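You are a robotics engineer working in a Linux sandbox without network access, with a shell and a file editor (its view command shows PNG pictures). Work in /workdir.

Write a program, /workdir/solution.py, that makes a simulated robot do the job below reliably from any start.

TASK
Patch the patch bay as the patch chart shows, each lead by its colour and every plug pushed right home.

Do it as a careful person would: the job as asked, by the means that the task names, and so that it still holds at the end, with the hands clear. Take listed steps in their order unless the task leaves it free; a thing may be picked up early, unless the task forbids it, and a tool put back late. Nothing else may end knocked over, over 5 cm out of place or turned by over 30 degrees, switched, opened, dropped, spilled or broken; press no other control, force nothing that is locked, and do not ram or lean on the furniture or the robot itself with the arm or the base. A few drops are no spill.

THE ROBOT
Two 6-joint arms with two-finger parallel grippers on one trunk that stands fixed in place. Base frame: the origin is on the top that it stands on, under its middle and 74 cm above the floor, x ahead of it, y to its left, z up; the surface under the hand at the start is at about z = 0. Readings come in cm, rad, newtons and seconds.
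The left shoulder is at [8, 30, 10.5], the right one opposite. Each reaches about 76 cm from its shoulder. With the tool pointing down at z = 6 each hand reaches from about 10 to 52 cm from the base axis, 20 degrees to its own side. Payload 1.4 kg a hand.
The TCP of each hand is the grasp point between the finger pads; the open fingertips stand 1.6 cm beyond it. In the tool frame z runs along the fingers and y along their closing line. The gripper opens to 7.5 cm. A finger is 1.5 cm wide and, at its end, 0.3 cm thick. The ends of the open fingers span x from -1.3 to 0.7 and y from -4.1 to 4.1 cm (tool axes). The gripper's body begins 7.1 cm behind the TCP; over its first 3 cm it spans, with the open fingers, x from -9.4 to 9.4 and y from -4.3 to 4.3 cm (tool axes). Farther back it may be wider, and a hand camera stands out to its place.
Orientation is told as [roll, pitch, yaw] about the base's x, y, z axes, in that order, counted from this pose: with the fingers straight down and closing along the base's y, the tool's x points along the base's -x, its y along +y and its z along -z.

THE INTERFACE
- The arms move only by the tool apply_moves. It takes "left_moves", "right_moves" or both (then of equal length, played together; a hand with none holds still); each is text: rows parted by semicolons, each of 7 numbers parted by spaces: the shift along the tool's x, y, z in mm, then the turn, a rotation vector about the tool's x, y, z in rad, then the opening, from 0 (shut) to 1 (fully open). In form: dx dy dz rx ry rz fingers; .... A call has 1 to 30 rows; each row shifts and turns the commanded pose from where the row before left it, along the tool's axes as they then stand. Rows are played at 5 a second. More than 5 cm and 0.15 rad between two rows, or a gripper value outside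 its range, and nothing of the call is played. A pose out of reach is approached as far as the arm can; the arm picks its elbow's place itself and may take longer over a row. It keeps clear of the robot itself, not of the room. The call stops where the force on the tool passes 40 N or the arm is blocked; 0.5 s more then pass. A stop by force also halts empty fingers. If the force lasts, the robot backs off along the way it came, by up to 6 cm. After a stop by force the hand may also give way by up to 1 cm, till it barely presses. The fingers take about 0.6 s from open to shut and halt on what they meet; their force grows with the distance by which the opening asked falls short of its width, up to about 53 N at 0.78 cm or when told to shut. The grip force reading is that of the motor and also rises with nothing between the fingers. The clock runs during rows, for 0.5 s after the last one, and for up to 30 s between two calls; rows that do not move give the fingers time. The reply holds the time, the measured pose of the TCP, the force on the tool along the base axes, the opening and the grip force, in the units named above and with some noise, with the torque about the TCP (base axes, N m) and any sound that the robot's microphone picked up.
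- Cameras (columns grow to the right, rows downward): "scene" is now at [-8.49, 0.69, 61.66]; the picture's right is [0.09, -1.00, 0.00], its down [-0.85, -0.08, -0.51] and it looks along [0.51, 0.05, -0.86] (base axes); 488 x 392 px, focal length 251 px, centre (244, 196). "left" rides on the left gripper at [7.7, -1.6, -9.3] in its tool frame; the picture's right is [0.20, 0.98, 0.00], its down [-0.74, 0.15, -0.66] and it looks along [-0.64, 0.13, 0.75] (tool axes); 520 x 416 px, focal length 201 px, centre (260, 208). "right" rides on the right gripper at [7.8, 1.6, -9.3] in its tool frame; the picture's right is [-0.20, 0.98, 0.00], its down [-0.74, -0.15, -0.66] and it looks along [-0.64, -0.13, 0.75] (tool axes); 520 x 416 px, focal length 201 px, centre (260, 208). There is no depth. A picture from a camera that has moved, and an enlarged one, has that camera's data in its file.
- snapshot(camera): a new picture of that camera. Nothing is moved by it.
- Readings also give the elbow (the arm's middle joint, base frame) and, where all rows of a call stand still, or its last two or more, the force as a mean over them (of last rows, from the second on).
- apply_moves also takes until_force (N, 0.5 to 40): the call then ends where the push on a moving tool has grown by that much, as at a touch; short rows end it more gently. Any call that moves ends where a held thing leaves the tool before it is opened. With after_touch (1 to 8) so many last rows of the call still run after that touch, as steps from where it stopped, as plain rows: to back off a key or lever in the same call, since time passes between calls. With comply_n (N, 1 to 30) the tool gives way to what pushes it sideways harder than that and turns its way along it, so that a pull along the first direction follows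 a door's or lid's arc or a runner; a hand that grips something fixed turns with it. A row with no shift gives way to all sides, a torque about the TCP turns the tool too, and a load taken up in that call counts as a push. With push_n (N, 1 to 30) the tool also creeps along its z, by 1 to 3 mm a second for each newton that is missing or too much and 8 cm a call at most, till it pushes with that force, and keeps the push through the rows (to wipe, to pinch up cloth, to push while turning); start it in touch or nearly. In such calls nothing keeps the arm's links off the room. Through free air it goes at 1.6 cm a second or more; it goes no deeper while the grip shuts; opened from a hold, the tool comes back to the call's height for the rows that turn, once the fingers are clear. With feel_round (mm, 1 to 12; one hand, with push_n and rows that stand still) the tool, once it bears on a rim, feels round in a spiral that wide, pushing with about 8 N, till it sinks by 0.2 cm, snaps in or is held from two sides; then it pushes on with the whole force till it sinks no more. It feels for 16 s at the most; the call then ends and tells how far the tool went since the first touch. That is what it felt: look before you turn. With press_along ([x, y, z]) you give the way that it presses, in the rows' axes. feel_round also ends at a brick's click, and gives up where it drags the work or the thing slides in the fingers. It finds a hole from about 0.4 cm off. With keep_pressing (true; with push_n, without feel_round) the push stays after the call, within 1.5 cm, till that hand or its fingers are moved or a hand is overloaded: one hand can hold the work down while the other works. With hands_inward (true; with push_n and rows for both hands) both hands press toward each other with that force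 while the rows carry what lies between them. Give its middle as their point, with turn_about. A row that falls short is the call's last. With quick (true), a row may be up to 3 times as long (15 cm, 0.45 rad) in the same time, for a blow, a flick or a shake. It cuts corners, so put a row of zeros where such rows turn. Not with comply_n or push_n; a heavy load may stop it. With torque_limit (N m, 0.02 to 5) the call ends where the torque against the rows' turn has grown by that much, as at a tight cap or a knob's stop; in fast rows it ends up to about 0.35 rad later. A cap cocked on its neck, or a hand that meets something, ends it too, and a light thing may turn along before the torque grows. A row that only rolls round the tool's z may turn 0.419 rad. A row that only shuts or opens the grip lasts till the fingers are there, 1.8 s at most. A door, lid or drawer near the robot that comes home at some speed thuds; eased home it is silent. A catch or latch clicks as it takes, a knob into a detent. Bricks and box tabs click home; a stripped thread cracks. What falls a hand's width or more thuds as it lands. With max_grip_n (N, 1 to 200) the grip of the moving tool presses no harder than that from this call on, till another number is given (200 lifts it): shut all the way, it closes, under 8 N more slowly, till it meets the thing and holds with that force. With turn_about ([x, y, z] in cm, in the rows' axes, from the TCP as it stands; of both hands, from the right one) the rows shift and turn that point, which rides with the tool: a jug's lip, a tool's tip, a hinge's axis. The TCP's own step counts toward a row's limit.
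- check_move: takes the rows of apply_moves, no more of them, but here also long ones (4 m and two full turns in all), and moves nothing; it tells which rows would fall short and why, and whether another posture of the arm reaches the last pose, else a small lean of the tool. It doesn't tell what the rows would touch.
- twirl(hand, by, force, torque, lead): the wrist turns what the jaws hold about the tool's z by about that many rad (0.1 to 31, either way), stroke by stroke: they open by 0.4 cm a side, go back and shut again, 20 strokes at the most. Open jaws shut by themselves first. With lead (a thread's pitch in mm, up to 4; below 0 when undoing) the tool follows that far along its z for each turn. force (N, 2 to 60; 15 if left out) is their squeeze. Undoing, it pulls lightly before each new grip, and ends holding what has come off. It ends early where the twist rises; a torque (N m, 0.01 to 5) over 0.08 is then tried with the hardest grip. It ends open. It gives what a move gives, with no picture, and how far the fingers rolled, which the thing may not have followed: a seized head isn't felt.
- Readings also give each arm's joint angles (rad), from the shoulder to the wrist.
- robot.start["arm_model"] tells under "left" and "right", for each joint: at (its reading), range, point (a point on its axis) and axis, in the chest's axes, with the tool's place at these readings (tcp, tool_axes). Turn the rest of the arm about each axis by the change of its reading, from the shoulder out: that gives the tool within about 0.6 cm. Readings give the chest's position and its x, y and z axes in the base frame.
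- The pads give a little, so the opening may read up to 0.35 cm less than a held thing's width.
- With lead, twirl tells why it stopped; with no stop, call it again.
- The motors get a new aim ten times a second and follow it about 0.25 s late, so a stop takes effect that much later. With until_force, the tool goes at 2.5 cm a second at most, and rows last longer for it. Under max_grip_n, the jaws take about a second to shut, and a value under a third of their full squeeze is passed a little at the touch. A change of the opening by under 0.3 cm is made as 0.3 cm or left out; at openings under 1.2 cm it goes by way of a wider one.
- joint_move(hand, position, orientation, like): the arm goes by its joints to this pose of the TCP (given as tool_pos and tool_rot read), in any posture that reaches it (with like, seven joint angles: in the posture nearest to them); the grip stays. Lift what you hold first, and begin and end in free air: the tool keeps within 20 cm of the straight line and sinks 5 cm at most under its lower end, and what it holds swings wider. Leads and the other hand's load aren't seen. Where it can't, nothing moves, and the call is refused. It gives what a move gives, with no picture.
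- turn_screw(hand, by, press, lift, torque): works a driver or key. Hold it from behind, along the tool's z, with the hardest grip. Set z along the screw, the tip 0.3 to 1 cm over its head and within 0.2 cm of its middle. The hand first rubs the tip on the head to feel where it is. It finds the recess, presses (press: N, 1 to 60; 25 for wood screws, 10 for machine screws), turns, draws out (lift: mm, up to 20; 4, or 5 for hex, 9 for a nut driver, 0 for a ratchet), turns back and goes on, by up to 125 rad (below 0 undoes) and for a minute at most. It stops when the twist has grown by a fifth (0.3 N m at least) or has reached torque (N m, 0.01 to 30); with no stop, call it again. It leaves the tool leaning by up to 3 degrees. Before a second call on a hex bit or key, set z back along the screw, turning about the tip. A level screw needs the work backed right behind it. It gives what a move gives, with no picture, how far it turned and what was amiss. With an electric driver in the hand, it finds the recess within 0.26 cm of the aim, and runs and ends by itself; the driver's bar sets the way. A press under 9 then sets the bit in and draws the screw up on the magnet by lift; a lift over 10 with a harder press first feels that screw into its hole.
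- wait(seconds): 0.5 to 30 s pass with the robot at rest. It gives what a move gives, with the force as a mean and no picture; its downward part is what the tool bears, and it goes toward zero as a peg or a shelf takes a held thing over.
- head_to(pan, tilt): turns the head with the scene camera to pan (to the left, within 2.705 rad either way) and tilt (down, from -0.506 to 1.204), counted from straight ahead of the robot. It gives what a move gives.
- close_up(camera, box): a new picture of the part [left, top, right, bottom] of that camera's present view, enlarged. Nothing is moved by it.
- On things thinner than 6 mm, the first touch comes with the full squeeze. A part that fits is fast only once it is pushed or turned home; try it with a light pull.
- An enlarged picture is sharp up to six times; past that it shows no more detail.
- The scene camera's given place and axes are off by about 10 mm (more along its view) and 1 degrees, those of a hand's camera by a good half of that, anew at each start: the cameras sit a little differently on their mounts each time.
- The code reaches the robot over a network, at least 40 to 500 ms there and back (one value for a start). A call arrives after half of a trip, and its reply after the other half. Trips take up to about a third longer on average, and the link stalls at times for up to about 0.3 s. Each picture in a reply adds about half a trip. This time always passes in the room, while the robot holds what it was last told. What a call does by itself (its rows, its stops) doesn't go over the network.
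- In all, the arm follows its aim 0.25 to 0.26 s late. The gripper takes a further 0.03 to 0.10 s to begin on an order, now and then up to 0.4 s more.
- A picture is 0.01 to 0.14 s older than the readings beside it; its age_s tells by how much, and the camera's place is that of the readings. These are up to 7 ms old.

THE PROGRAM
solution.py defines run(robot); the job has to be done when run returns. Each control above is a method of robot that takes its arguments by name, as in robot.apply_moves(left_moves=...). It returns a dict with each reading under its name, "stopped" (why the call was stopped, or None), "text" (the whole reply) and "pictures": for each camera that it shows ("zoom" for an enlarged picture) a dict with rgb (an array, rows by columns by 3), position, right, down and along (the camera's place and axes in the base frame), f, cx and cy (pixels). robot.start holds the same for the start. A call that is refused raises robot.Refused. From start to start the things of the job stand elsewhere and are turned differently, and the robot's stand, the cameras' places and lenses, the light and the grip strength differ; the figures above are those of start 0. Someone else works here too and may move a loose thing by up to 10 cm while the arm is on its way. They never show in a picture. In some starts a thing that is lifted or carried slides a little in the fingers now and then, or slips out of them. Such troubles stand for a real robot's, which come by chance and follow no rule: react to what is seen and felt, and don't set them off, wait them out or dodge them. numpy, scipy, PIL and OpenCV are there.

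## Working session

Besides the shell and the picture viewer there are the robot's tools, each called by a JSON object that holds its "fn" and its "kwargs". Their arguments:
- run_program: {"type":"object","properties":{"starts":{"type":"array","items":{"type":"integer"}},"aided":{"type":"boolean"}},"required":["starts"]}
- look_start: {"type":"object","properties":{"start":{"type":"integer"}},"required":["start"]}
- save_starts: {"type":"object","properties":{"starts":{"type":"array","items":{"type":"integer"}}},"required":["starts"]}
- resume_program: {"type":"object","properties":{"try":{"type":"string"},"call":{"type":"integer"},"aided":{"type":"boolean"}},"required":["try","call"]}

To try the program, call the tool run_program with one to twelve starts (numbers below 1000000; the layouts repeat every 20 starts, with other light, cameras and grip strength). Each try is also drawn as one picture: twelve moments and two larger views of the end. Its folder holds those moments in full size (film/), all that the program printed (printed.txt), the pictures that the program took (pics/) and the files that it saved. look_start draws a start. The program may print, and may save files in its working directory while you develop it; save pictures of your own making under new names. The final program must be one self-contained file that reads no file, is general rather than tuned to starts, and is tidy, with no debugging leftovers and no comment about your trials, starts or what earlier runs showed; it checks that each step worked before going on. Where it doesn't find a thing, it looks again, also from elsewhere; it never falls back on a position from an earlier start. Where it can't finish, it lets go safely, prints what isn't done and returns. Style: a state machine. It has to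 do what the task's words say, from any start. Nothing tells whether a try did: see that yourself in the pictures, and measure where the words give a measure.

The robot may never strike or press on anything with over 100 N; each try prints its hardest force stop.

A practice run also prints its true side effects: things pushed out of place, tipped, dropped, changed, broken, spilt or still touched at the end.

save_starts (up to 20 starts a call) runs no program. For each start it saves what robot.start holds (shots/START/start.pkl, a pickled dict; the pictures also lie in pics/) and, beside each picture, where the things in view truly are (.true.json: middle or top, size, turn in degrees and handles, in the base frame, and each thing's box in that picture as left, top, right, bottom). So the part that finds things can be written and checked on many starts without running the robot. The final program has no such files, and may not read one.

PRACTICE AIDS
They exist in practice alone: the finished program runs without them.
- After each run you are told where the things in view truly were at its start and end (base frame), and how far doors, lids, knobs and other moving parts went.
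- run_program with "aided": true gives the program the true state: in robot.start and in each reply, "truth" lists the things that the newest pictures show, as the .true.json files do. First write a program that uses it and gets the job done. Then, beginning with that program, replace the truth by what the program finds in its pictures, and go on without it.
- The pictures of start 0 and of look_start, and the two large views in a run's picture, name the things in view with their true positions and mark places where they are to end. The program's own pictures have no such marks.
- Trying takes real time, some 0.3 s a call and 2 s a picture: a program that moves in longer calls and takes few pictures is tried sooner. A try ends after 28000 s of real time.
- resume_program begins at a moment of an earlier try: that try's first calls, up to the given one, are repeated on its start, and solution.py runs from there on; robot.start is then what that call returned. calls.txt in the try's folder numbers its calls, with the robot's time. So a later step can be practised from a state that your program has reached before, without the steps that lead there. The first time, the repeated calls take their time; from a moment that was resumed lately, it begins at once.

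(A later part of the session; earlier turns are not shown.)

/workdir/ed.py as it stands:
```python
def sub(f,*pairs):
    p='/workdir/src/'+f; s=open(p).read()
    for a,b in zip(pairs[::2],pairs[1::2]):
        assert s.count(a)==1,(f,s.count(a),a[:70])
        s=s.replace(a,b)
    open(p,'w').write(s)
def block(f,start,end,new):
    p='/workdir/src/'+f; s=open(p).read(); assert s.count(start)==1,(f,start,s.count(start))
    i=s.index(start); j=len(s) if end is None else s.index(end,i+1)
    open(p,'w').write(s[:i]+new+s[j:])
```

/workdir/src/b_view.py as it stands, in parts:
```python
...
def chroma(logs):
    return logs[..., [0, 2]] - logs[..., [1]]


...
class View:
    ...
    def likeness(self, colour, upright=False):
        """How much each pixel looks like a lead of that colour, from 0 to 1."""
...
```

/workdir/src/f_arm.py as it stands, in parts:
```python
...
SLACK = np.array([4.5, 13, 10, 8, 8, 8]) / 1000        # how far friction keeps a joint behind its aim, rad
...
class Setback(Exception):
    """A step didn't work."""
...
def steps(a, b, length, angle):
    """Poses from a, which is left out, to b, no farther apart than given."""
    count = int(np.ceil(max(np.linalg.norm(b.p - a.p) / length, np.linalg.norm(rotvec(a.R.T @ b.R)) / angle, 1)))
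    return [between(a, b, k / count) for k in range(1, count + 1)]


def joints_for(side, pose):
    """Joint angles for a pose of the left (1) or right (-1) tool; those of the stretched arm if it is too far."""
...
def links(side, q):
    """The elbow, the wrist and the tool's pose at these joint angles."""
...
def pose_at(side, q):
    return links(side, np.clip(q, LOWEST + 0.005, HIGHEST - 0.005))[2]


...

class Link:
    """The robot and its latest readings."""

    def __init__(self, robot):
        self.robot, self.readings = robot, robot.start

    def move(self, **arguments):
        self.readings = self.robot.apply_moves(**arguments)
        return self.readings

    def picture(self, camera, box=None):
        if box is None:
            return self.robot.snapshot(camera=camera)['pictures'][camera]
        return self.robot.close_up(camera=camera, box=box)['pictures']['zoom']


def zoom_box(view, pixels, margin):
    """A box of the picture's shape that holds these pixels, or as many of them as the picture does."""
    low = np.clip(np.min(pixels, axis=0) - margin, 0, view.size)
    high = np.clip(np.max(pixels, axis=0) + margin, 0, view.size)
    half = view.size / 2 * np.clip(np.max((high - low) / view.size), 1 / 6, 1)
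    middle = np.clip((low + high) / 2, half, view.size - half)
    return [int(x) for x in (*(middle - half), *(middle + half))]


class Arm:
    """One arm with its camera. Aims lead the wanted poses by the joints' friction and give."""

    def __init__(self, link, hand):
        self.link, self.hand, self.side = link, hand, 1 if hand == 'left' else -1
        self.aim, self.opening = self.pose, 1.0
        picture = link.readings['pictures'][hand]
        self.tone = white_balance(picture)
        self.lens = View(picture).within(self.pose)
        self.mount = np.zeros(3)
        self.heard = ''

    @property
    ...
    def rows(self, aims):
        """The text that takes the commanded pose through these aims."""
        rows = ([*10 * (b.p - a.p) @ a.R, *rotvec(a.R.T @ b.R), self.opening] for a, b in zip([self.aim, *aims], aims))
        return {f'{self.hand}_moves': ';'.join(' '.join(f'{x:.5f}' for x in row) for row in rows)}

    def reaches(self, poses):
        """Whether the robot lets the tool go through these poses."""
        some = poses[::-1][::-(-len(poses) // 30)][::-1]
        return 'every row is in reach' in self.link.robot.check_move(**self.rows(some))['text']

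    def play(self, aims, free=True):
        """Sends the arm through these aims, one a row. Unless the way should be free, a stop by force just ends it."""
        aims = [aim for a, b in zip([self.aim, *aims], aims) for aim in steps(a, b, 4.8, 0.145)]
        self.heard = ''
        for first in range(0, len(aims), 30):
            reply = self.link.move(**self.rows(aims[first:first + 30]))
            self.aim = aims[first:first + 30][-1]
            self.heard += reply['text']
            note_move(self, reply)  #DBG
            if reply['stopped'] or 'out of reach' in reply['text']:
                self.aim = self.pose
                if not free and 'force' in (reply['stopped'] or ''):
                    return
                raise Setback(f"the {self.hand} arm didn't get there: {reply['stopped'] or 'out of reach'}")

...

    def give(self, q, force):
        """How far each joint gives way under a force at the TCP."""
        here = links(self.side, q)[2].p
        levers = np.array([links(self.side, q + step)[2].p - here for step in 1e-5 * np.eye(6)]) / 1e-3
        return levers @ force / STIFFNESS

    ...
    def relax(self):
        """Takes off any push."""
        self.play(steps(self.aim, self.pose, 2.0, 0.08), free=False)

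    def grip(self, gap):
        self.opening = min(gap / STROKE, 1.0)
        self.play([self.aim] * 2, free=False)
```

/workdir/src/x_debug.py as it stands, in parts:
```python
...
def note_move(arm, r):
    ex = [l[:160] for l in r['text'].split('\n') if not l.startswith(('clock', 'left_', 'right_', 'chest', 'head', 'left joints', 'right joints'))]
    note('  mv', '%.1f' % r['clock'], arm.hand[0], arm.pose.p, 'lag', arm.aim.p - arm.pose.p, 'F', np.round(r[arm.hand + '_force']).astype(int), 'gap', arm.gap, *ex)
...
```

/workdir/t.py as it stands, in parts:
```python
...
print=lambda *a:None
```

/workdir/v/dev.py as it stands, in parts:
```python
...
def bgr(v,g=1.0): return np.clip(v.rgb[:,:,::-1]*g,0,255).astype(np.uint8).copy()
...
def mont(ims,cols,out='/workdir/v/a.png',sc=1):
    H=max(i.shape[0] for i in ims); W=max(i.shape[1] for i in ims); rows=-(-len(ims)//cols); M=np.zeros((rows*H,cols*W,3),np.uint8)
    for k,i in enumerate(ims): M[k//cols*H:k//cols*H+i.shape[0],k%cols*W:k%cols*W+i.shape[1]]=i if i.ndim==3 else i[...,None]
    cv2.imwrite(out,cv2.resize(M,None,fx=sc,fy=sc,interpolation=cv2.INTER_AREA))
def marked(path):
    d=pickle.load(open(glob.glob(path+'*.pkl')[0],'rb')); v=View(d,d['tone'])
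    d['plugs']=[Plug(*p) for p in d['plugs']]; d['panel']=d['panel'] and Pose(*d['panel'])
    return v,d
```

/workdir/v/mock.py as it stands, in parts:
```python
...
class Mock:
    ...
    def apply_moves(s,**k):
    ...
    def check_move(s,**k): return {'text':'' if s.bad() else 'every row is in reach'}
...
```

```bash
cd /workdir && awk '/APPROACH blue \(0 1\) 694/,/APPROACH blue \(0 1\) 749/' runs/033_start33/log.txt | cut -c1-420; cat src/c_plug.py
```

```text
# ---------------------------------------------------------------- plugs

def plug_scores(view, like, centres, axes, apart):
    """How well the picture shows a plug at each centre (rows) with each axis (columns).

    `apart` is how far a background of the plug's own colour counts against it.
    """
    sight = unit(centres - view.eye)[:, None]
    across = np.cross(axes[None], sight)
    sine = np.maximum(np.linalg.norm(across, axis=-1, keepdims=True), 0.3)
    across = across / sine
    rim = BARREL_RADIUS * np.sqrt(1 - np.minimum(sine, 1) ** 2) / sine

    def pixels(along, side, beyond=0):
        along, side = (x.ravel() for x in np.meshgrid(along, side))
        along = along + np.sign(along) * beyond
        return view.project(centres[:, None, None] + along[..., None] * axes[None, :, None]
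                            + side[:, None] * across[:, :, None])

    def edge(inner, outer):
        step = np.linalg.norm(sample(view.logs, inner) - sample(view.logs, outer), axis=-1)
        return (sample(like, inner) * ramp(step, 0.08, 0.35)).mean(axis=-1)

    body = np.linspace(-1.3, 1.3, 5)
    filled = sample(like, pixels(body, [-0.3, 0, 0.3])).mean(axis=-1)
    sides = [edge(pixels(body, [0.5 * s]), pixels(body, [0.92 * s])) for s in (-1, 1)]
    ends = edge(pixels([-1.35, 1.35], [-0.45, 0.45]), pixels([-1.9, 1.9], [-0.55, 0.55], 0.6 * rim))
    cable = sample(like, pixels([-2.0, -2.4, -2.8], [0], rim)).mean(axis=-1)
    pin = [2.2, 2.7, 3.2, 3.7]
    metal = sample(view.logs, pixels(pin, [-0.15, 0.15], 0.6 * rim))
    beside = sample(view.logs, pixels(pin, [-0.6, 0.6], 0.6 * rim))
    stands_out = ramp(np.linalg.norm(metal - beside, axis=-1), 0.1, 0.5).mean(axis=-1)
    coloured = sample(like, pixels(pin, [-0.15, 0, 0.15], rim)).mean(axis=-1)
    barrel = filled * (0.3 * (sides[0] + sides[1]) + 0.2 * np.minimum(*sides) + 0.2 * ends)
    ahead, behind = (sample(like, pixels([s], np.linspace(-1.2, 1.2, 9), rim)).max(axis=-1) for s in (5.5, -5.5))
    around = [sample(like, pixels(body, [-1.15, 1.15])).mean(axis=-1),
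              sample(like, pixels([-2.4, -2.9], [-0.6, 0.6], rim)).mean(axis=-1)]
    alone = (1 - apart * around[0]) * (1 - apart * around[1])
    return barrel * alone * (0.55 + 0.2 * cable + 0.17 * stands_out - 0.2 * coloured + 0.08 * (behind - ahead))


def find_plugs(view, colour, point, normal, axes, allowed, least=0.4, apart=0.7):
    """Plugs whose barrels lie in a plane, best first. `allowed` tells where to look in it."""
    like = view.likeness(colour)
    scale = view.f / np.linalg.norm(point - view.eye)
    width = max(2, int(0.5 * scale))
    solid = (cv2.blur(like, (width, width)) > 0.7) & (apart * cv2.blur(like, (7 * width, 7 * width)) < 0.5)
    stride = max(1, int(0.14 * scale))
    uv = np.argwhere(solid[::stride, ::stride])[:, ::-1] * stride
    centres = view.on_plane(uv, point, normal)
    centres = centres[allowed(centres) & ((centres - view.eye) @ view.axes[2] > 0)]
    if not len(centres):
        return []
    scores = np.vstack([plug_scores(view, like, centres[i:i + 200], axes, apart)
                        for i in range(0, len(centres), 200)])
    found = []
    for i in np.argsort(-scores.max(axis=1)):
        if scores[i].max() < least:
            break
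        if all(np.linalg.norm(centres[i] - other.centre) > 1.3 + abs(unit(centres[i] - other.centre) @ other.axis)
               for other in found):
            found.append(Plug(centres[i], axes[scores[i].argmax()], float(scores[i].max())))
    return found


def outline(view, profile, centre, axis):
    """Corners and outward normals of a round part's convex outline in a picture."""
    a = unit(np.cross(axis, centre - view.eye))
    angles = np.linspace(0, 2 * np.pi, 32, endpoint=False)[:, None]
    ring = np.cos(angles) * a + np.sin(angles) * np.cross(axis, a)
    uv = view.project(np.vstack([centre + along * axis + radius * ring for along, radius in profile]))
    corners = uv[cv2.convexHull(uv.astype(np.float32), returnPoints=False).ravel()]
    edges = unit(np.roll(corners, -1, axis=0) - corners)
    normals = edges[:, ::-1] * [1, -1]
    return corners, normals * np.sign(np.sum(normals * (corners - corners.mean(axis=0))))


def outline_points(view, profile, centre, axis, count):
    """Evenly spaced points of that outline, with their normals."""
    corners, normals = outline(view, profile, centre, axis)
    sides = np.roll(corners, -1, axis=0) - corners
    lengths = np.linalg.norm(sides, axis=1)
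    ends = np.cumsum(lengths)
    places = np.linspace(0, ends[-1], count, endpoint=False)
    side = np.searchsorted(ends, places, side='right')
    return corners[side] + (places - ends[side] + lengths[side])[:, None] * unit(sides)[side], normals[side]


def barrel_edges(view, like, plug, reach, held):
    """The barrel's edge in a picture, within `reach` cm of the plug's outline, and how much of it was sought."""
    points, normals = outline_points(view, BARREL, plug.centre, plug.axis, 260 if held else 130)
    scale = view.f / np.linalg.norm(plug.centre - view.eye)
    front = view.project(plug.centre + BARREL_HALF * plug.axis)
    ahead = unit(front - view.project(plug.centre))
    # The rim of the shaded rear face doesn't stand out, and fingers hide the sides of a held barrel.
    sought = (normals @ ahead > -0.5) | (plug.axis @ unit(plug.centre - view.eye) < 0.25)
    if held:
        sought &= (front - points) @ ahead < 0.6 * scale
    points, normals = points[sought], normals[sought]
    offsets = np.arange(-reach * scale - 1, reach * scale + 1.01, 0.5)
    lines = points[:, None] + offsets[:, None] * normals[:, None]
    smooth = cv2.GaussianBlur(view.rgb, (0, 0), 1.0)
    near, far = normals[:, None], max(2.5, 0.1 * scale) * normals[:, None]
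    slope = np.linalg.norm(sample(smooth, lines + near) - sample(smooth, lines - near), axis=-1)
    step = np.linalg.norm(sample(view.logs, lines + far) - sample(view.logs, lines - far), axis=-1)
    inside = sample(like, lines - far)
    worth = inside * ramp(step, 0.08, 0.3) * (1.1 - sample(like, lines + far))
    worth = cv2.GaussianBlur(worth.astype(np.float32), (0, 0), 3.0, sigmaY=0.6)
    merit = slope * worth * np.exp(-0.5 * (offsets / (reach * scale + 1)) ** 2)
    peak = (slope[:, 1:-1] >= slope[:, :-2]) & (slope[:, 1:-1] > slope[:, 2:])
    best = 1 + np.argmax(merit[:, 1:-1] * peak, axis=1)
    rows = np.arange(len(points))
    before, at, after = (slope[rows, best + k] for k in (-1, 0, 1))
    fine = np.clip(0.25 * (before - after) / np.minimum(before - 2 * at + after, -1e-6), -0.5, 0.5)
    good = peak[rows, best - 1] & (inside[rows, best] > 0.4) & (step[rows, best] > 0.12)
    edges = points + (offsets[best] + fine)[:, None] * normals
    return edges[good & np.all((edges > 3) & (edges < view.size - 4), axis=1)], len(points)


def fit_plug(view, like, guess, doubt, reaches=(0.4, 0.25, 0.12, 0.08), held=False):
    """Fits the barrel's outline. `doubt` is the guess's error in cm and rad.

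    The score is the share of the outline that the picture bears out.
    """
    scale = view.f / np.linalg.norm(guess.centre - view.eye)
    a = unit(np.cross(guess.axis, guess.centre - view.eye))
    tilts = np.array([a, np.cross(guess.axis, a)])

    def plug(x, score=0.0):
        return Plug(guess.centre + x[:3], unit(guess.axis + x[3:] @ tilts), score)

    def misses(x, points):
        corners, normals = outline(view, BARREL, *plug(x)[:2])
        return np.max(points @ normals.T - np.sum(corners * normals, axis=1), axis=1) / scale

    def residuals(x, points, noise):
        return np.r_[0.4 * np.arctan(misses(x, points) / noise), x[:3] / doubt[0], x[3:] / doubt[1]]

    x = np.zeros(5)
    for reach in reaches:
        points, sought = barrel_edges(view, like, plug(x), reach, held)
        if len(points) < 20:
            return plug(x)
        x = least_squares(residuals, x, args=(points, reach / 4), x_scale=[1, 1, 1, 0.3, 0.3], max_nfev=25).x
    return plug(x, float(np.sum(np.abs(misses(x, points)) < 0.04) / sought))


def tip_worths(view, root, axes, swings):
    """How well a picture shows the pin's end for each axis from its root (rows), shifted sideways (columns)."""
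    smooth = cv2.GaussianBlur(view.grey, (0, 0), 1.0)
    middle = axes[len(axes) // 2]
    tip = view.project(root + PIN_LENGTH * middle)
    scale = view.f / np.linalg.norm(root + PIN_LENGTH * middle - view.eye)
    ahead = unit(tip - view.project(root))
    shifts = (view.project(root + PIN_LENGTH * (middle + swings)) - tip)[:, None]

    def edges(points, normals):
        reach = max(1.5, 0.03 * scale) * normals
        step = sample(smooth, points + shifts + reach) - sample(smooth, points + shifts - reach)
        return np.maximum(np.tanh(step / 0.12), 0.6 * np.tanh(-step / 0.25)).mean(axis=1)

    worths = []
    for axis in axes:
        points, normals = outline_points(view, PIN, root - BARREL_HALF * axis, axis, 150)
        short = ((points @ ahead).max() - points @ ahead) / scale
        end, side = normals @ ahead > 0.35, (np.abs(normals @ ahead) < 0.35) & (short < 0.8)
        worths.append(0.6 * edges(points[end], normals[end]) + 0.4 * edges(points[side], normals[side])
                      - 0.3 * edges(points[side] + 0.8 * scale * ahead, normals[side]))
    return np.array(worths)


def aim_at_tip(views, plug, spread):
    """The plug with its axis through the pin's tip, and how clearly pictures from one place show that tip.

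    The barrel's outline hardly tells how the plug leans toward the camera; the pin's length does.
    """
    root = plug.centre + BARREL_HALF * plug.axis
    aside = unit(np.cross(plug.axis, root - views[-1].eye))
    leans = np.linspace(-2.5 * spread, 2.5 * spread, 61)
    axes = turn(leans[:, None] * aside) @ plug.axis
    swings = np.linspace(-spread, spread, 41)[:, None] * aside
    worths = np.mean([tip_worths(view, root, axes, swings) for view in views], axis=0)
    i, j = np.unravel_index(np.argmax(worths - 0.03 * (leans[:, None] / spread) ** 2), worths.shape)
    axis = unit(axes[i] + swings[j])
    return Plug(root - BARREL_HALF * axis, axis, float(worths[i, j]))


def contour_worths(view, like, logs, centres, axes, width):
    """How well a picture shows the sides, rims and tip of a plug at each pose, with edges `width` cm wide."""
    back = unit(view.eye - centres)
    facing = np.sum(back * axes, axis=1, keepdims=True)
    near = unit(back - facing * axes)
    frames = np.stack([axes, near, np.cross(axes, near)], axis=1)

    def pixels(along, radius, degrees):
        along, angle = (x.ravel() for x in np.meshgrid(along, np.radians(degrees)))
        points = np.column_stack([along, radius * np.cos(angle), radius * np.sin(angle)])
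        return view.project(centres[:, None] + points @ frames)

    def edge(points, further):
        normals = unit(further - points)[..., ::-1] * [1, -1] * width * scale
        step = np.linalg.norm(sample(logs, points + normals) - sample(logs, points - normals), axis=-1)
        return np.tanh(step / 0.25).mean(axis=1)

    def sides(along, radius):
        return edge(pixels(along, radius, [-87, 87]), pixels(along + 0.1, radius, [-87, 87]))

    def rim(along, radius, degrees):
        degrees = np.r_[degrees, np.negative(degrees)]
        return edge(pixels([along], radius, degrees), pixels([along], radius, degrees + 3))

    scale = view.f / np.linalg.norm(centres[0] - view.eye)
    face, body = ramp(facing[:, 0], -0.05, 0.05), np.linspace(-1.2, 1.3, 8)
    tip = rim(TIP - 0.05, 0.26, [135, 165]) * face + rim(TIP - 0.05, 0.26, [15, 45]) * (1 - face)
    colour = ramp(sample(like, pixels(body[1::2], BARREL_RADIUS, [-45, 0, 45])).mean(axis=1), 0, 0.7)
    return colour * (0.33 * sides(body, BARREL_RADIUS) + 0.15 * sides(np.linspace(2.4, TIP - 0.3, 6), PIN_RADIUS)
                     + 0.13 * rim(BARREL_HALF, BARREL_RADIUS, [10, 30, 50, 70]) + 0.12 * tip
                     + 0.12 * rim(BARREL_HALF, BARREL_RADIUS, np.where(face[0] > 0.5, [105, 120, 135, 145], [20, 40, 60, 80]))
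                     + 0.15 * rim(0.09 - BARREL_HALF, 0.62, np.where(face[0] > 0.5, [25, 40, 55, 70], [110, 125, 140, 155])))


def match_plug(view, like, guess, unlikely):
    """The pose near a guess whose contours fit best, by drawing poses round the best ones so far.

    `unlikely` gives a cost for centres and axes.
    """
    sight = unit(guess.centre - view.eye)
    aside = unit(np.cross(guess.axis, sight))
    shifts = np.array([0.15 * aside, 0.3 * np.cross(sight, aside), 0.6 * sight])
    tilts = np.array([0.08 * aside, 0.2 * np.cross(guess.axis, aside)])
    scale = view.f / np.linalg.norm(guess.centre - view.eye)
    random, mean, spread = np.random.default_rng(0), np.zeros(5), np.eye(5)
    for width in (0.16, 0.12, 0.09, 0.07, 0.05, 0.04):
        logs = cv2.GaussianBlur(view.logs, (0, 0), 0.5 * width * scale)
        for _ in range(2):
            draws = np.vstack([mean, random.multivariate_normal(mean, spread, 300)])
            centres, axes = guess.centre + draws[:, :3] @ shifts, unit(guess.axis + draws[:, 3:] @ tilts)
            worths = contour_worths(view, like, logs, centres, axes, width) - unlikely(centres, axes)
            best = np.argsort(-worths)[:30]
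            mean, spread = draws[best].mean(axis=0), 1.5 * np.cov(draws[best].T)
    return Plug(centres[best[0]], axes[best[0]], float(worths[best[0]]))
```

```bash
cd /workdir && grep -n "APPROACH blue (0 1)" runs/033_start33/log.txt; tail -62 runs/033_start33/log.txt | cut -c1-330 | head -48
```

```text
651:===== APPROACH blue (0 1) 665.90
670:===== APPROACH blue (0 1) 693.70
687:===== APPROACH blue (0 1) 721.40
707:===== APPROACH blue (0 1) 749.20
  mv 684.8 l [23.26 21.41  8.43] lag [-0.02 -0.03 -0.01] F [1 0 0] gap 2.48 stops so far: 2, the hardest at 40 N
  mv 686.4 l [22.33 23.3  13.12] lag [-0.1  -0.15  0.36] F [ 0 -2 -3] gap 2.48 stops so far: 2, the hardest at 40 N
  mv 692.8 l [25.8  29.72 32.  ] lag [0.07 0.27 0.02] F [ 0 -4  3] gap 2.48 stops so far: 2, the hardest at 40 N
  mv 693.7 r [ 25.73 -30.02  31.95] lag [ 0.1  -0.06 -0.05] F [ 0 -3  3] gap 2.48 stops so far: 2, the hardest at 40 N
===== SURVEY blue (0 1) 693.70
scene bay [29.41  0.97  5.81] -2.20 19.10
  pic 133 bay
  pic 134 survey
  pic 135 survey
loose ((b (22.30 14.10 0.70) 105 0.76) (g (22.10 -26.80 0.70) 142 0.88) (g (19.40 -30.30 0.70) 142 0.88))
catches {}
===== APPROACH blue (0 1) 693.70
grasp False 0.50 right [22.01 14.28  1.56] [ 0.28  0.08 -0.96] 2.00 bias [0. 0. 0.]
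  mv 711.0 r [19.44 15.57  8.91] lag [-0.38  1.58 -0.95] F [-1 -8 -2] gap 3.44 right hand out of reach, approached as far as the arm can: row 24 (row 24: the arm would meet the other arm; short by 1.6 cm and 0.07 rad) stops so far: 2, the hardest at 40 N
SETBACK APPROACH the right arm didn't get there: out of reach
===== RECOVER blue (0 1) 711.00
  mv 711.9 l [25.8  29.76 31.92] lag [0. 0. 0.] F [ 0 -1  0] gap 2.48 stops so far: 2, the hardest at 40 N
  mv 712.9 r [19.41 15.59  8.92] lag [ 0.01 -0.01  0.  ] F [-1 -6 -2] gap 3.44 stops so far: 2, the hardest at 40 N
  mv 714.0 r [19.42 15.59  8.92] lag [ 0.   -0.01  0.  ] F [ 0 -3  0] gap 2.48 stops so far: 2, the hardest at 40 N
  mv 715.6 r [17.77 14.34 12.92] lag [ 0.05 -0.12  1.46] F [ 0  0 -2] gap 2.48 stops so far: 2, the hardest at 40 N
  mv 721.4 r [ 25.75 -29.74  32.22] lag [ 0.12 -0.25 -0.2 ] F [0 0 2] gap 2.48 stops so far: 2, the hardest at 40 N
===== SURVEY blue (0 1) 721.40
scene bay [29.41  0.97  5.81] -2.20 19.10
  pic 136 bay
  pic 137 survey
  pic 138 survey
loose ((b (22.30 14.10 0.70) 105 0.76) (g (22.10 -26.80 0.70) 142 0.88) (g (19.40 -30.30 0.70) 142 0.88))
catches {}
===== APPROACH blue (0 1) 721.40
grasp False 0.50 right [22.01 14.28  1.56] [ 0.28  0.08 -0.96] 2.00 bias [0. 0. 0.]
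  mv 738.3 r [19.76 15.56  8.83] lag [-0.7   1.59 -0.87] F [ -2 -15  -5] gap 3.44 right hand out of reach, approached as far as the arm can: row 24 (row 24: the arm would meet the other arm; short by 1.5 cm and 0.052 rad) stops so far: 2, the hardest at 40 N
SETBACK APPROACH the right arm didn't get there: out of reach
===== RECOVER blue (0 1) 738.30
  mv 739.2 l [25.82 29.74 31.91] lag [0.   0.01 0.  ] F [-1  0  0] gap 2.48 stops so far: 2, the hardest at 40 N
  mv 740.2 r [19.76 15.73  8.84] lag [-0.02 -0.16  0.  ] F [ 0 -9 -3] gap 3.44 stops so far: 2, the hardest at 40 N
  mv 741.5 r [19.77 15.73  8.85] lag [-0.03 -0.16 -0.01] F [0 0 2] gap 2.48 stops so far: 2, the hardest at 40 N
  mv 742.5 r [19.75 15.74  8.84] lag [-1.6  -1.37  5.47] F [-1 -9 -3] gap 2.48 right hand out of reach, approached as far as the arm can: row 1 (row 1: the arm would meet the other arm; short by 2.3 cm and 0.017 rad) stops so far: 2, the hardest at 40 N
NOTE recover back_off the right arm didn't get there: out of reach
  mv 743.4 r [19.72 15.75  8.85] lag [1.9  5.02 1.75] F [ 0 -3 -2] gap 2.48 right hand out of reach, approached as far as the arm can: row 1 (row 1: the arm would meet the other arm; short by 2.1 cm and 0.07 rad) stops so far: 2, the hardest at 40 N
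NOTE recover back_off the right arm didn't get there: out of reach
  mv 749.2 r [ 25.74 -29.52  32.61] lag [ 0.13 -0.47 -0.59] F [0 1 2] gap 2.48 stops so far: 2, the hardest at 40 N
===== SURVEY blue (0 1) 749.20
scene bay [29.41  0.97  5.81] -2.20 19.10
  pic 139 bay
  pic 140 survey
  pic 141 survey
loose ((b (22.30 14.10 0.70) 105 0.73) (g (22.10 -26.80 0.70) 142 0.88) (g (19.40 -30.30 0.70) 142 0.88))
catches {}
```

```bash
cd /workdir && cp -r src src_033 && cat ed.py && python3 - <<'EOF'
from ed import *
# ---- arms
block('f_arm.py','class Link:','    def picture(','''class Link:
    """The robot, its latest readings and the moves of one arm or both."""

    def __init__(self, robot):
        self.robot, self.readings = robot, robot.start
        self.snapped = False   # whether a snap has been heard since this was last cleared

    def play(self, moves, free=True):
        """Sends each arm through its aims, one a row. Unless the way should be free, a stop by force just ends it."""
        moves = {arm: [aim for a, b in zip([arm.aim, *aims], aims) for aim in steps(a, b, 4.8, 0.145)]
                 for arm, aims in moves.items()}
        count = max(len(aims) for aims in moves.values())
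        for first in range(0, count, 30):
            parts = {arm: (aims + aims[-1:] * count)[first:min(first + 30, count)] for arm, aims in moves.items()}
            self.readings = self.robot.apply_moves(**{arm.key: arm.rows(aims) for arm, aims in parts.items()})
            self.snapped |= 'snap' in self.readings['text']
            stop = self.readings['stopped'] or 'out of reach' * ('out of reach' in self.readings['text'])
            for arm, aims in parts.items():
                arm.aim = aims[-1]
                note_move(arm, self.readings)  #DBG
                if stop:
                    arm.aim = arm.pose
            if 'force' in stop and not free:
                return
            if stop:
                raise Setback(f'a move was cut short: {stop}')

    def follow(self, ways, free=True, push=None):
        """Takes each arm's tool through its poses. `push` is a force for it to bear on what it meets."""
        self.play({arm: arm.aims(poses, push) for arm, poses in ways.items()}, free)
        for arm in ways if free else ():
            q = joints_for(arm.side, arm.pose)
            lag = np.clip(joints_for(arm.side, arm.aim) - q, -1.3 * SLACK, 1.3 * SLACK)
            arm.aim = links(arm.side, q + lag)[2]

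''')
sub('f_arm.py',"""        self.link, self.hand, self.side = link, hand, 1 if hand == 'left' else -1
""","""        self.link, self.hand, self.key, self.side = link, hand, f'{hand}_moves', 1 if hand == 'left' else -1
""","""        self.mount = np.zeros(3)
        self.heard = ''
""","""        self.mount = np.zeros(3)
""","""        return {f'{self.hand}_moves': ';'.join(' '.join(f'{x:.5f}' for x in row) for row in rows)}""",
"""        return ';'.join(' '.join(f'{x:.5f}' for x in row) for row in rows)""",
"check_move(**self.rows(some))","check_move(**{self.key: self.rows(some)})",
"self.play(steps(self.aim, self.pose, 2.0, 0.08), free=False)","self.link.play({self: steps(self.aim, self.pose, 2.0, 0.08)}, free=False)",
"self.play([self.aim] * 2, free=False)","self.link.play({self: [self.aim] * 2}, free=False)")
block('f_arm.py','    def play(self, aims, free=True):','    def give(','''    def aims(self, poses, push):
        """What to ask of the arm for the tool to go through these poses."""
        path = np.array([joints_for(self.side, pose) for pose in (self.pose, *poses)])
        aims = []
        for k in range(1, len(path)):
            lead = SLACK * np.tanh((path[min(k + 2, len(path) - 1)] - path[max(k - 3, 0)]) / 0.002)
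            if push is not None:
                lead = self.give(path[k], push)
            aims.append(pose_at(self.side, path[k] + lead))
        return aims + aims[-1:]

    def follow(self, poses, free=True, push=None):
        self.link.follow({self: poses}, free, push)

''')
EOF
sed -n '/^class Link/,/^def zoom_box/p' src/f_arm.py | tail -15; cat > v/t20.py <<'EOF'
exec(open('/workdir/v/dev.py').read())
v,d=marked('runs/033_start20/m245')
im=bgr(v,2.2)[130:260,250:380]; like=v.likeness('white')[130:260,250:380]
c=chroma(v.logs)
for name,(x,y) in dict(barrel=(310,168),barrel2=(306,178),wood=(290,165),wood2=(330,175),wood3=(300,120),pin=(326,146)).items(): print(name,c[y-1:y+2,x-1:x+2].mean((0,1)),v.grey[y-1:y+2,x-1:x+2].mean(),v.likeness('white')[y,x])
mont([im,(like*255).astype(np.uint8),np.clip((c[130:260,250:380,1]+0.6)*400,0,255).astype(np.uint8)],3,sc=4)
EOF
rm -f v/a.png; python3 v/t20.py
```

```text
def sub(f,*pairs):
    p='/workdir/src/'+f; s=open(p).read()
    for a,b in zip(pairs[::2],pairs[1::2]):
        assert s.count(a)==1,(f,s.count(a),a[:70])
        s=s.replace(a,b)
    open(p,'w').write(s)
def block(f,start,end,new):
    p='/workdir/src/'+f; s=open(p).read(); assert s.count(start)==1,(f,start,s.count(start))
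    i=s.index(start); j=len(s) if end is None else s.index(end,i+1)
    open(p,'w').write(s[:i]+new+s[j:])
    def follow(self, ways, free=True, push=None):
        """Takes each arm's tool through its poses. `push` is a force for it to bear on what it meets."""
        self.play({arm: arm.aims(poses, push) for arm, poses in ways.items()}, free)
        for arm in ways if free else ():
            q = joints_for(arm.side, arm.pose)
            lag = np.clip(joints_for(arm.side, arm.aim) - q, -1.3 * SLACK, 1.3 * SLACK)
            arm.aim = links(arm.side, q + lag)[2]

    def picture(self, camera, box=None):
        if box is None:
            return self.robot.snapshot(camera=camera)['pictures'][camera]
        return self.robot.close_up(camera=camera, box=box)['pictures']['zoom']


def zoom_box(view, pixels, margin):
barrel [ 0.14 -0.3 ] -0.36771756 0.0
barrel2 [ 0.14 -0.29] -0.39430726 0.0
wood [ 0.18 -0.35] -0.75039876 0.0
wood2 [ 0.11 -0.24] -0.06943741 0.0
wood3 [ 0.11 -0.22] -0.14613013 0.0
pin [ 0.12 -0.28] -0.1805468 0.0
```

View /workdir/v/a.png

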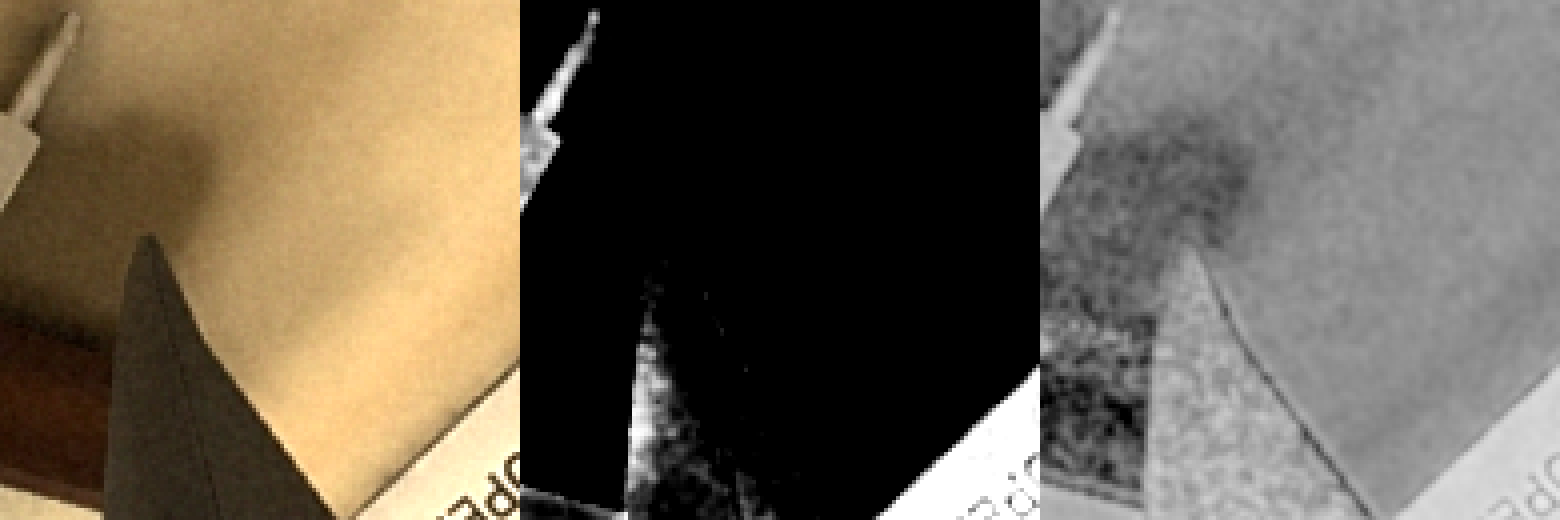

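```bash
cd /workdir && wc -l src/*.py && cat src/a_head.py src/f_arm.py
```

```text
    75 src/a_head.py
    99 src/b_view.py
   241 src/c_plug.py
    98 src/d_bay.py
    96 src/e_chart.py
   226 src/f_arm.py
   303 src/g_plan.py
   330 src/h_eyes.py
   571 src/k_job.py
    33 src/x_debug.py
  2072 total
"""Patches a patch bay as its chart shows.

One hand picks a lying plug by its pin and stands it up; the other takes it by the barrel, finds the
jack with its own camera and rocks the plug in under a firm push until it snaps home.
Lengths are in cm, in the robot's base frame unless a name says otherwise.
"""
import copy
import enum
import functools
import itertools
from collections import Counter, namedtuple

import cv2
import numpy as np
from scipy.optimize import least_squares
from scipy.spatial.transform import Rotation

UP = np.array([0.0, 0.0, 1.0])

# A plug: a pin, then a barrel. It is told by the barrel's middle and the direction of the pin.
PIN_LENGTH, PIN_RADIUS = 3.0, 0.32
BARREL_HALF, BARREL_RADIUS = 1.6, 0.7
TIP = BARREL_HALF + PIN_LENGTH
# Their profiles, as (place along the axis, radius).
BARREL = [(-BARREL_HALF, 0.54), (0.18 - BARREL_HALF, BARREL_RADIUS), (BARREL_HALF - 0.02, BARREL_RADIUS)]
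PIN = [(BARREL_HALF, PIN_RADIUS), (TIP - 0.14, PIN_RADIUS), (TIP, 0.2)]
Plug = namedtuple('Plug', 'centre axis score')

# The bay, in its own axes: x to the back, y to the left, z up, from the middle of the panel.
PANEL_Z = 5.8
BAY_HALF = np.array([6.7, 13.8])
JACKS = np.array([[[x, 10.0 - 4.0 * column, 0.0] for column in range(6)] for x in (2.5, -2.5)])
Pose = namedtuple('Pose', 'p R')


def unit(v):
    v = np.asarray(v, float)
    return v / np.linalg.norm(v, axis=-1, keepdims=True)


def turn(rotvec):
    return Rotation.from_rotvec(rotvec).as_matrix()


def rotvec(matrix):
    return Rotation.from_matrix(matrix).as_rotvec()


def turn_onto(a, b):
    """The smallest rotation that takes the unit vector a to b."""
    w = np.cross(a, b)
    return turn(w * np.arctan2(np.linalg.norm(w), a @ b) / max(np.linalg.norm(w), 1e-9))


def heading(degrees):
    a = np.radians(degrees)
    return np.stack([np.cos(a), np.sin(a), 0 * a], -1)


def bearing(v):
    return float(np.degrees(np.arctan2(v[1], v[0])))


def about_z(degrees):
    return turn(np.radians(degrees) * UP)


def flat_distance(a, b):
    return float(np.hypot(a[0] - b[0], a[1] - b[1]))


def ramp(x, low, high):
    return np.clip((x - low) / (high - low), 0, 1)


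# ---------------------------------------------------------------- the arms

FINGERS_DOWN = np.diag([-1.0, 1.0, -1.0])
SHOULDER, SHOULDER_OFFSET = np.array([6.0, 30.0, 10.5]), 2.0
UPPER_ARM, FOREARM, FOREARM_BEND, WRIST = 26.4, np.hypot(24.5, 6.0), np.arctan2(6.0, 24.5), 7.4
TCP_FROM_WRIST = np.array([4.395, 0.0, 16.63])
LOWEST = np.array([-2.583, -1.536, 0.035, -1.536, 0.035, -2.059])
HIGHEST = np.array([3.019, 2.059, 3.054, 1.536, 3.107, 2.059])
SLACK = np.array([4.5, 13, 10, 8, 8, 8]) / 1000        # how far friction keeps a joint behind its aim, rad
STIFFNESS = np.array([80, 80, 80, 10, 10, 10])         # N m / rad
STROKE, FINGER_END = 7.5, 1.6


class Setback(Exception):
    """A step didn't work."""


def tool_axes(yaw, pitch):
    """Fingers that point along a bearing, `pitch` degrees up from straight down."""
    return about_z(yaw) @ turn([0, -np.radians(pitch), 0]) @ FINGERS_DOWN


def shifted(pose, shift):
    return Pose(pose.p + shift, pose.R)


def placed(plug, pose):
    """A plug that is told in a pose's axes, in the base frame."""
    return Plug(pose.p + pose.R @ plug.centre, pose.R @ plug.axis, plug.score)


def within(plug, pose):
    return Plug((plug.centre - pose.p) @ pose.R, plug.axis @ pose.R, plug.score)


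def between(a, b, share):
    return Pose(a.p + share * (b.p - a.p), a.R @ turn(share * rotvec(a.R.T @ b.R)))


def steps(a, b, length, angle):
    """Poses from a, which is left out, to b, no farther apart than given."""
    count = int(np.ceil(max(np.linalg.norm(b.p - a.p) / length, np.linalg.norm(rotvec(a.R.T @ b.R)) / angle, 1)))
    return [between(a, b, k / count) for k in range(1, count + 1)]


def joints_for(side, pose):
    """Joint angles for a pose of the left (1) or right (-1) tool; those of the stretched arm if it is too far."""
    x, z = pose.R[:, 0], pose.R[:, 2]
    wrist = pose.p - pose.R @ TCP_FROM_WRIST - SHOULDER * [1, side, 1]
    azimuth = np.arctan2(wrist[1], wrist[0])
    out = np.array([np.cos(azimuth), np.sin(azimuth), 0])
    dip = np.arctan2(-z[2], z @ out)
    r, h = wrist @ out - SHOULDER_OFFSET - WRIST * np.cos(dip), wrist[2] + WRIST * np.sin(dip)
    span = np.hypot(r, h)
    rise = np.arctan2(h, r) + np.arccos(min((span ** 2 + UPPER_ARM ** 2 - FOREARM ** 2) / (2 * span * UPPER_ARM), 1))
    fore = FOREARM_BEND - np.arctan2(h - UPPER_ARM * np.sin(rise), r - UPPER_ARM * np.cos(rise))
    under = -np.sin(dip) * out - np.cos(dip) * UP
    roll = np.arctan2(-pose.R[:, 1] @ under, x @ under)
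    swing = np.arcsin(np.clip(z[1] * out[0] - z[0] * out[1], -1, 1))
    return np.array([-side * azimuth, np.pi / 2 - rise, fore + rise, dip - fore, np.pi / 2 + side * swing, -side * roll])


def leeway(q):
    """How far the joints stay from their ends and the elbow from being stretched, in rad."""
    return min((q - LOWEST).min(), (HIGHEST - q).min(), q[2] - FOREARM_BEND - 0.3)


def links(side, q):
    """The elbow, the wrist and the tool's pose at these joint angles."""
    out = np.array([np.cos(q[0]), -side * np.sin(q[0]), 0])

    def ray(rise):
        return np.cos(rise) * out + np.sin(rise) * UP

    fore = q[1] + q[2] - np.pi / 2
    dip, swing, roll = fore + q[3], side * (q[4] - np.pi / 2), -side * q[5]
    elbow = SHOULDER * [1, side, 1] + SHOULDER_OFFSET * out + UPPER_ARM * ray(np.pi / 2 - q[1])
    wrist = elbow + FOREARM * ray(FOREARM_BEND - fore) + WRIST * ray(-dip)
    z = np.cos(swing) * ray(-dip) + np.sin(swing) * np.array([-out[1], out[0], 0])
    under = ray(-dip - np.pi / 2)
    x = np.cos(roll) * under + np.sin(roll) * np.cross(z, under)
    axes = np.column_stack([x, np.cross(z, x), z])
    return elbow, wrist, Pose(wrist + axes @ TCP_FROM_WRIST, axes)


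def pose_at(side, q):
    return links(side, np.clip(q, LOWEST + 0.005, HIGHEST - 0.005))[2]


def eased(side, pose):
    """The pose, leaned toward or away from the shoulder as little as it takes to be within reach."""
    level = unit(np.cross(UP, pose.p - SHOULDER * [1, side, 1]))
    leaned = (Pose(pose.p, turn(np.radians(a) * level) @ pose.R) for a in sorted(range(-45, 46, 3), key=abs))
    return next((other for other in leaned if leeway(joints_for(side, other)) > 0.04), pose)


class Link:
    """The robot, its latest readings and the moves of one arm or both."""

    def __init__(self, robot):
        self.robot, self.readings = robot, robot.start
        self.snapped = False   # whether a snap has been heard since this was last cleared

    def play(self, moves, free=True):
        """Sends each arm through its aims, one a row. Unless the way should be free, a stop by force just ends it."""
        moves = {arm: [aim for a, b in zip([arm.aim, *aims], aims) for aim in steps(a, b, 4.8, 0.145)]
                 for arm, aims in moves.items()}
        count = max(len(aims) for aims in moves.values())
        for first in range(0, count, 30):
            parts = {arm: (aims + aims[-1:] * count)[first:min(first + 30, count)] for arm, aims in moves.items()}
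            self.readings = self.robot.apply_moves(**{arm.key: arm.rows(aims) for arm, aims in parts.items()})
            self.snapped |= 'snap' in self.readings['text']
            stop = self.readings['stopped'] or 'out of reach' * ('out of reach' in self.readings['text'])
            for arm, aims in parts.items():
                arm.aim = aims[-1]
                note_move(arm, self.readings)  #DBG
                if stop:
                    arm.aim = arm.pose
            if 'force' in stop and not free:
                return
            if stop:
                raise Setback(f'a move was cut short: {stop}')

    def follow(self, ways, free=True, push=None):
        """Takes each arm's tool through its poses. `push` is a force for it to bear on what it meets."""
        self.play({arm: arm.aims(poses, push) for arm, poses in ways.items()}, free)
        for arm in ways if free else ():
            q = joints_for(arm.side, arm.pose)
            lag = np.clip(joints_for(arm.side, arm.aim) - q, -1.3 * SLACK, 1.3 * SLACK)
            arm.aim = links(arm.side, q + lag)[2]

    def picture(self, camera, box=None):
        if box is None:
            return self.robot.snapshot(camera=camera)['pictures'][camera]
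        return self.robot.close_up(camera=camera, box=box)['pictures']['zoom']


def zoom_box(view, pixels, margin):
    """A box of the picture's shape that holds these pixels, or as many of them as the picture does."""
    low = np.clip(np.min(pixels, axis=0) - margin, 0, view.size)
    high = np.clip(np.max(pixels, axis=0) + margin, 0, view.size)
    half = view.size / 2 * np.clip(np.max((high - low) / view.size), 1 / 6, 1)
    middle = np.clip((low + high) / 2, half, view.size - half)
    return [int(x) for x in (*(middle - half), *(middle + half))]


class Arm:
    """One arm with its camera. Aims lead the wanted poses by the joints' friction and give."""

    def __init__(self, link, hand):
        self.link, self.hand, self.key, self.side = link, hand, f'{hand}_moves', 1 if hand == 'left' else -1
        self.aim, self.opening = self.pose, 1.0
        picture = link.readings['pictures'][hand]
        self.tone = white_balance(picture)
        self.lens = View(picture).within(self.pose)
        self.mount = np.zeros(3)

    @property
    def pose(self):
        position, angles = (self.link.readings[f'{self.hand}_tool_{key}'] for key in ('pos', 'rot'))
        return Pose(np.array(position), Rotation.from_euler('xyz', angles).as_matrix() @ FINGERS_DOWN)

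    @property
    def gap(self):
        return self.link.readings[f'{self.hand}_finger_gap']

    def look(self, points=None, margin=0.0):
        """A view in the tool's axes; enlarged around these points of it, with a margin in cm, if any."""
        box = None
        if points is not None:
            points = np.atleast_2d(points) - self.mount
            scale = self.lens.f / np.linalg.norm(points[0] - self.lens.eye)
            box = zoom_box(self.lens, self.lens.project(points), margin * scale)
        view = View(self.link.picture(self.hand, box), self.tone)
        view.eye, view.axes = self.lens.eye + self.mount, self.lens.axes
        return view

    def rows(self, aims):
        """The text that takes the commanded pose through these aims."""
        rows = ([*10 * (b.p - a.p) @ a.R, *rotvec(a.R.T @ b.R), self.opening] for a, b in zip([self.aim, *aims], aims))
        return ';'.join(' '.join(f'{x:.5f}' for x in row) for row in rows)

    def reaches(self, poses):
        """Whether the robot lets the tool go through these poses."""
        some = poses[::-1][::-(-len(poses) // 30)][::-1]
        return 'every row is in reach' in self.link.robot.check_move(**{self.key: self.rows(some)})['text']

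    def aims(self, poses, push):
        """What to ask of the arm for the tool to go through these poses."""
        path = np.array([joints_for(self.side, pose) for pose in (self.pose, *poses)])
        aims = []
        for k in range(1, len(path)):
            lead = SLACK * np.tanh((path[min(k + 2, len(path) - 1)] - path[max(k - 3, 0)]) / 0.002)
            if push is not None:
                lead = self.give(path[k], push)
            aims.append(pose_at(self.side, path[k] + lead))
        return aims + aims[-1:]

    def follow(self, poses, free=True, push=None):
        self.link.follow({self: poses}, free, push)

    def give(self, q, force):
        """How far each joint gives way under a force at the TCP."""
        here = links(self.side, q)[2].p
        levers = np.array([links(self.side, q + step)[2].p - here for step in 1e-5 * np.eye(6)]) / 1e-3
        return levers @ force / STIFFNESS

    def glide(self, pose, step=1.5, free=True):
        """A straight move at `step` cm a row."""
        self.follow(steps(self.pose, pose, step, 0.06 * step), free=free)

    def swing_to(self, pose):
        """Goes to a pose in any posture that reaches it."""
        angles = Rotation.from_matrix(pose.R @ FINGERS_DOWN).as_euler('xyz')
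        self.link.readings = self.link.robot.joint_move(hand=self.hand, position=list(pose.p), orientation=list(angles))
        self.aim = self.pose

    def relax(self):
        """Takes off any push."""
        self.link.play({self: steps(self.aim, self.pose, 2.0, 0.08)}, free=False)

    def grip(self, gap):
        self.opening = min(gap / STROKE, 1.0)
        self.link.play({self: [self.aim] * 2}, free=False)
```

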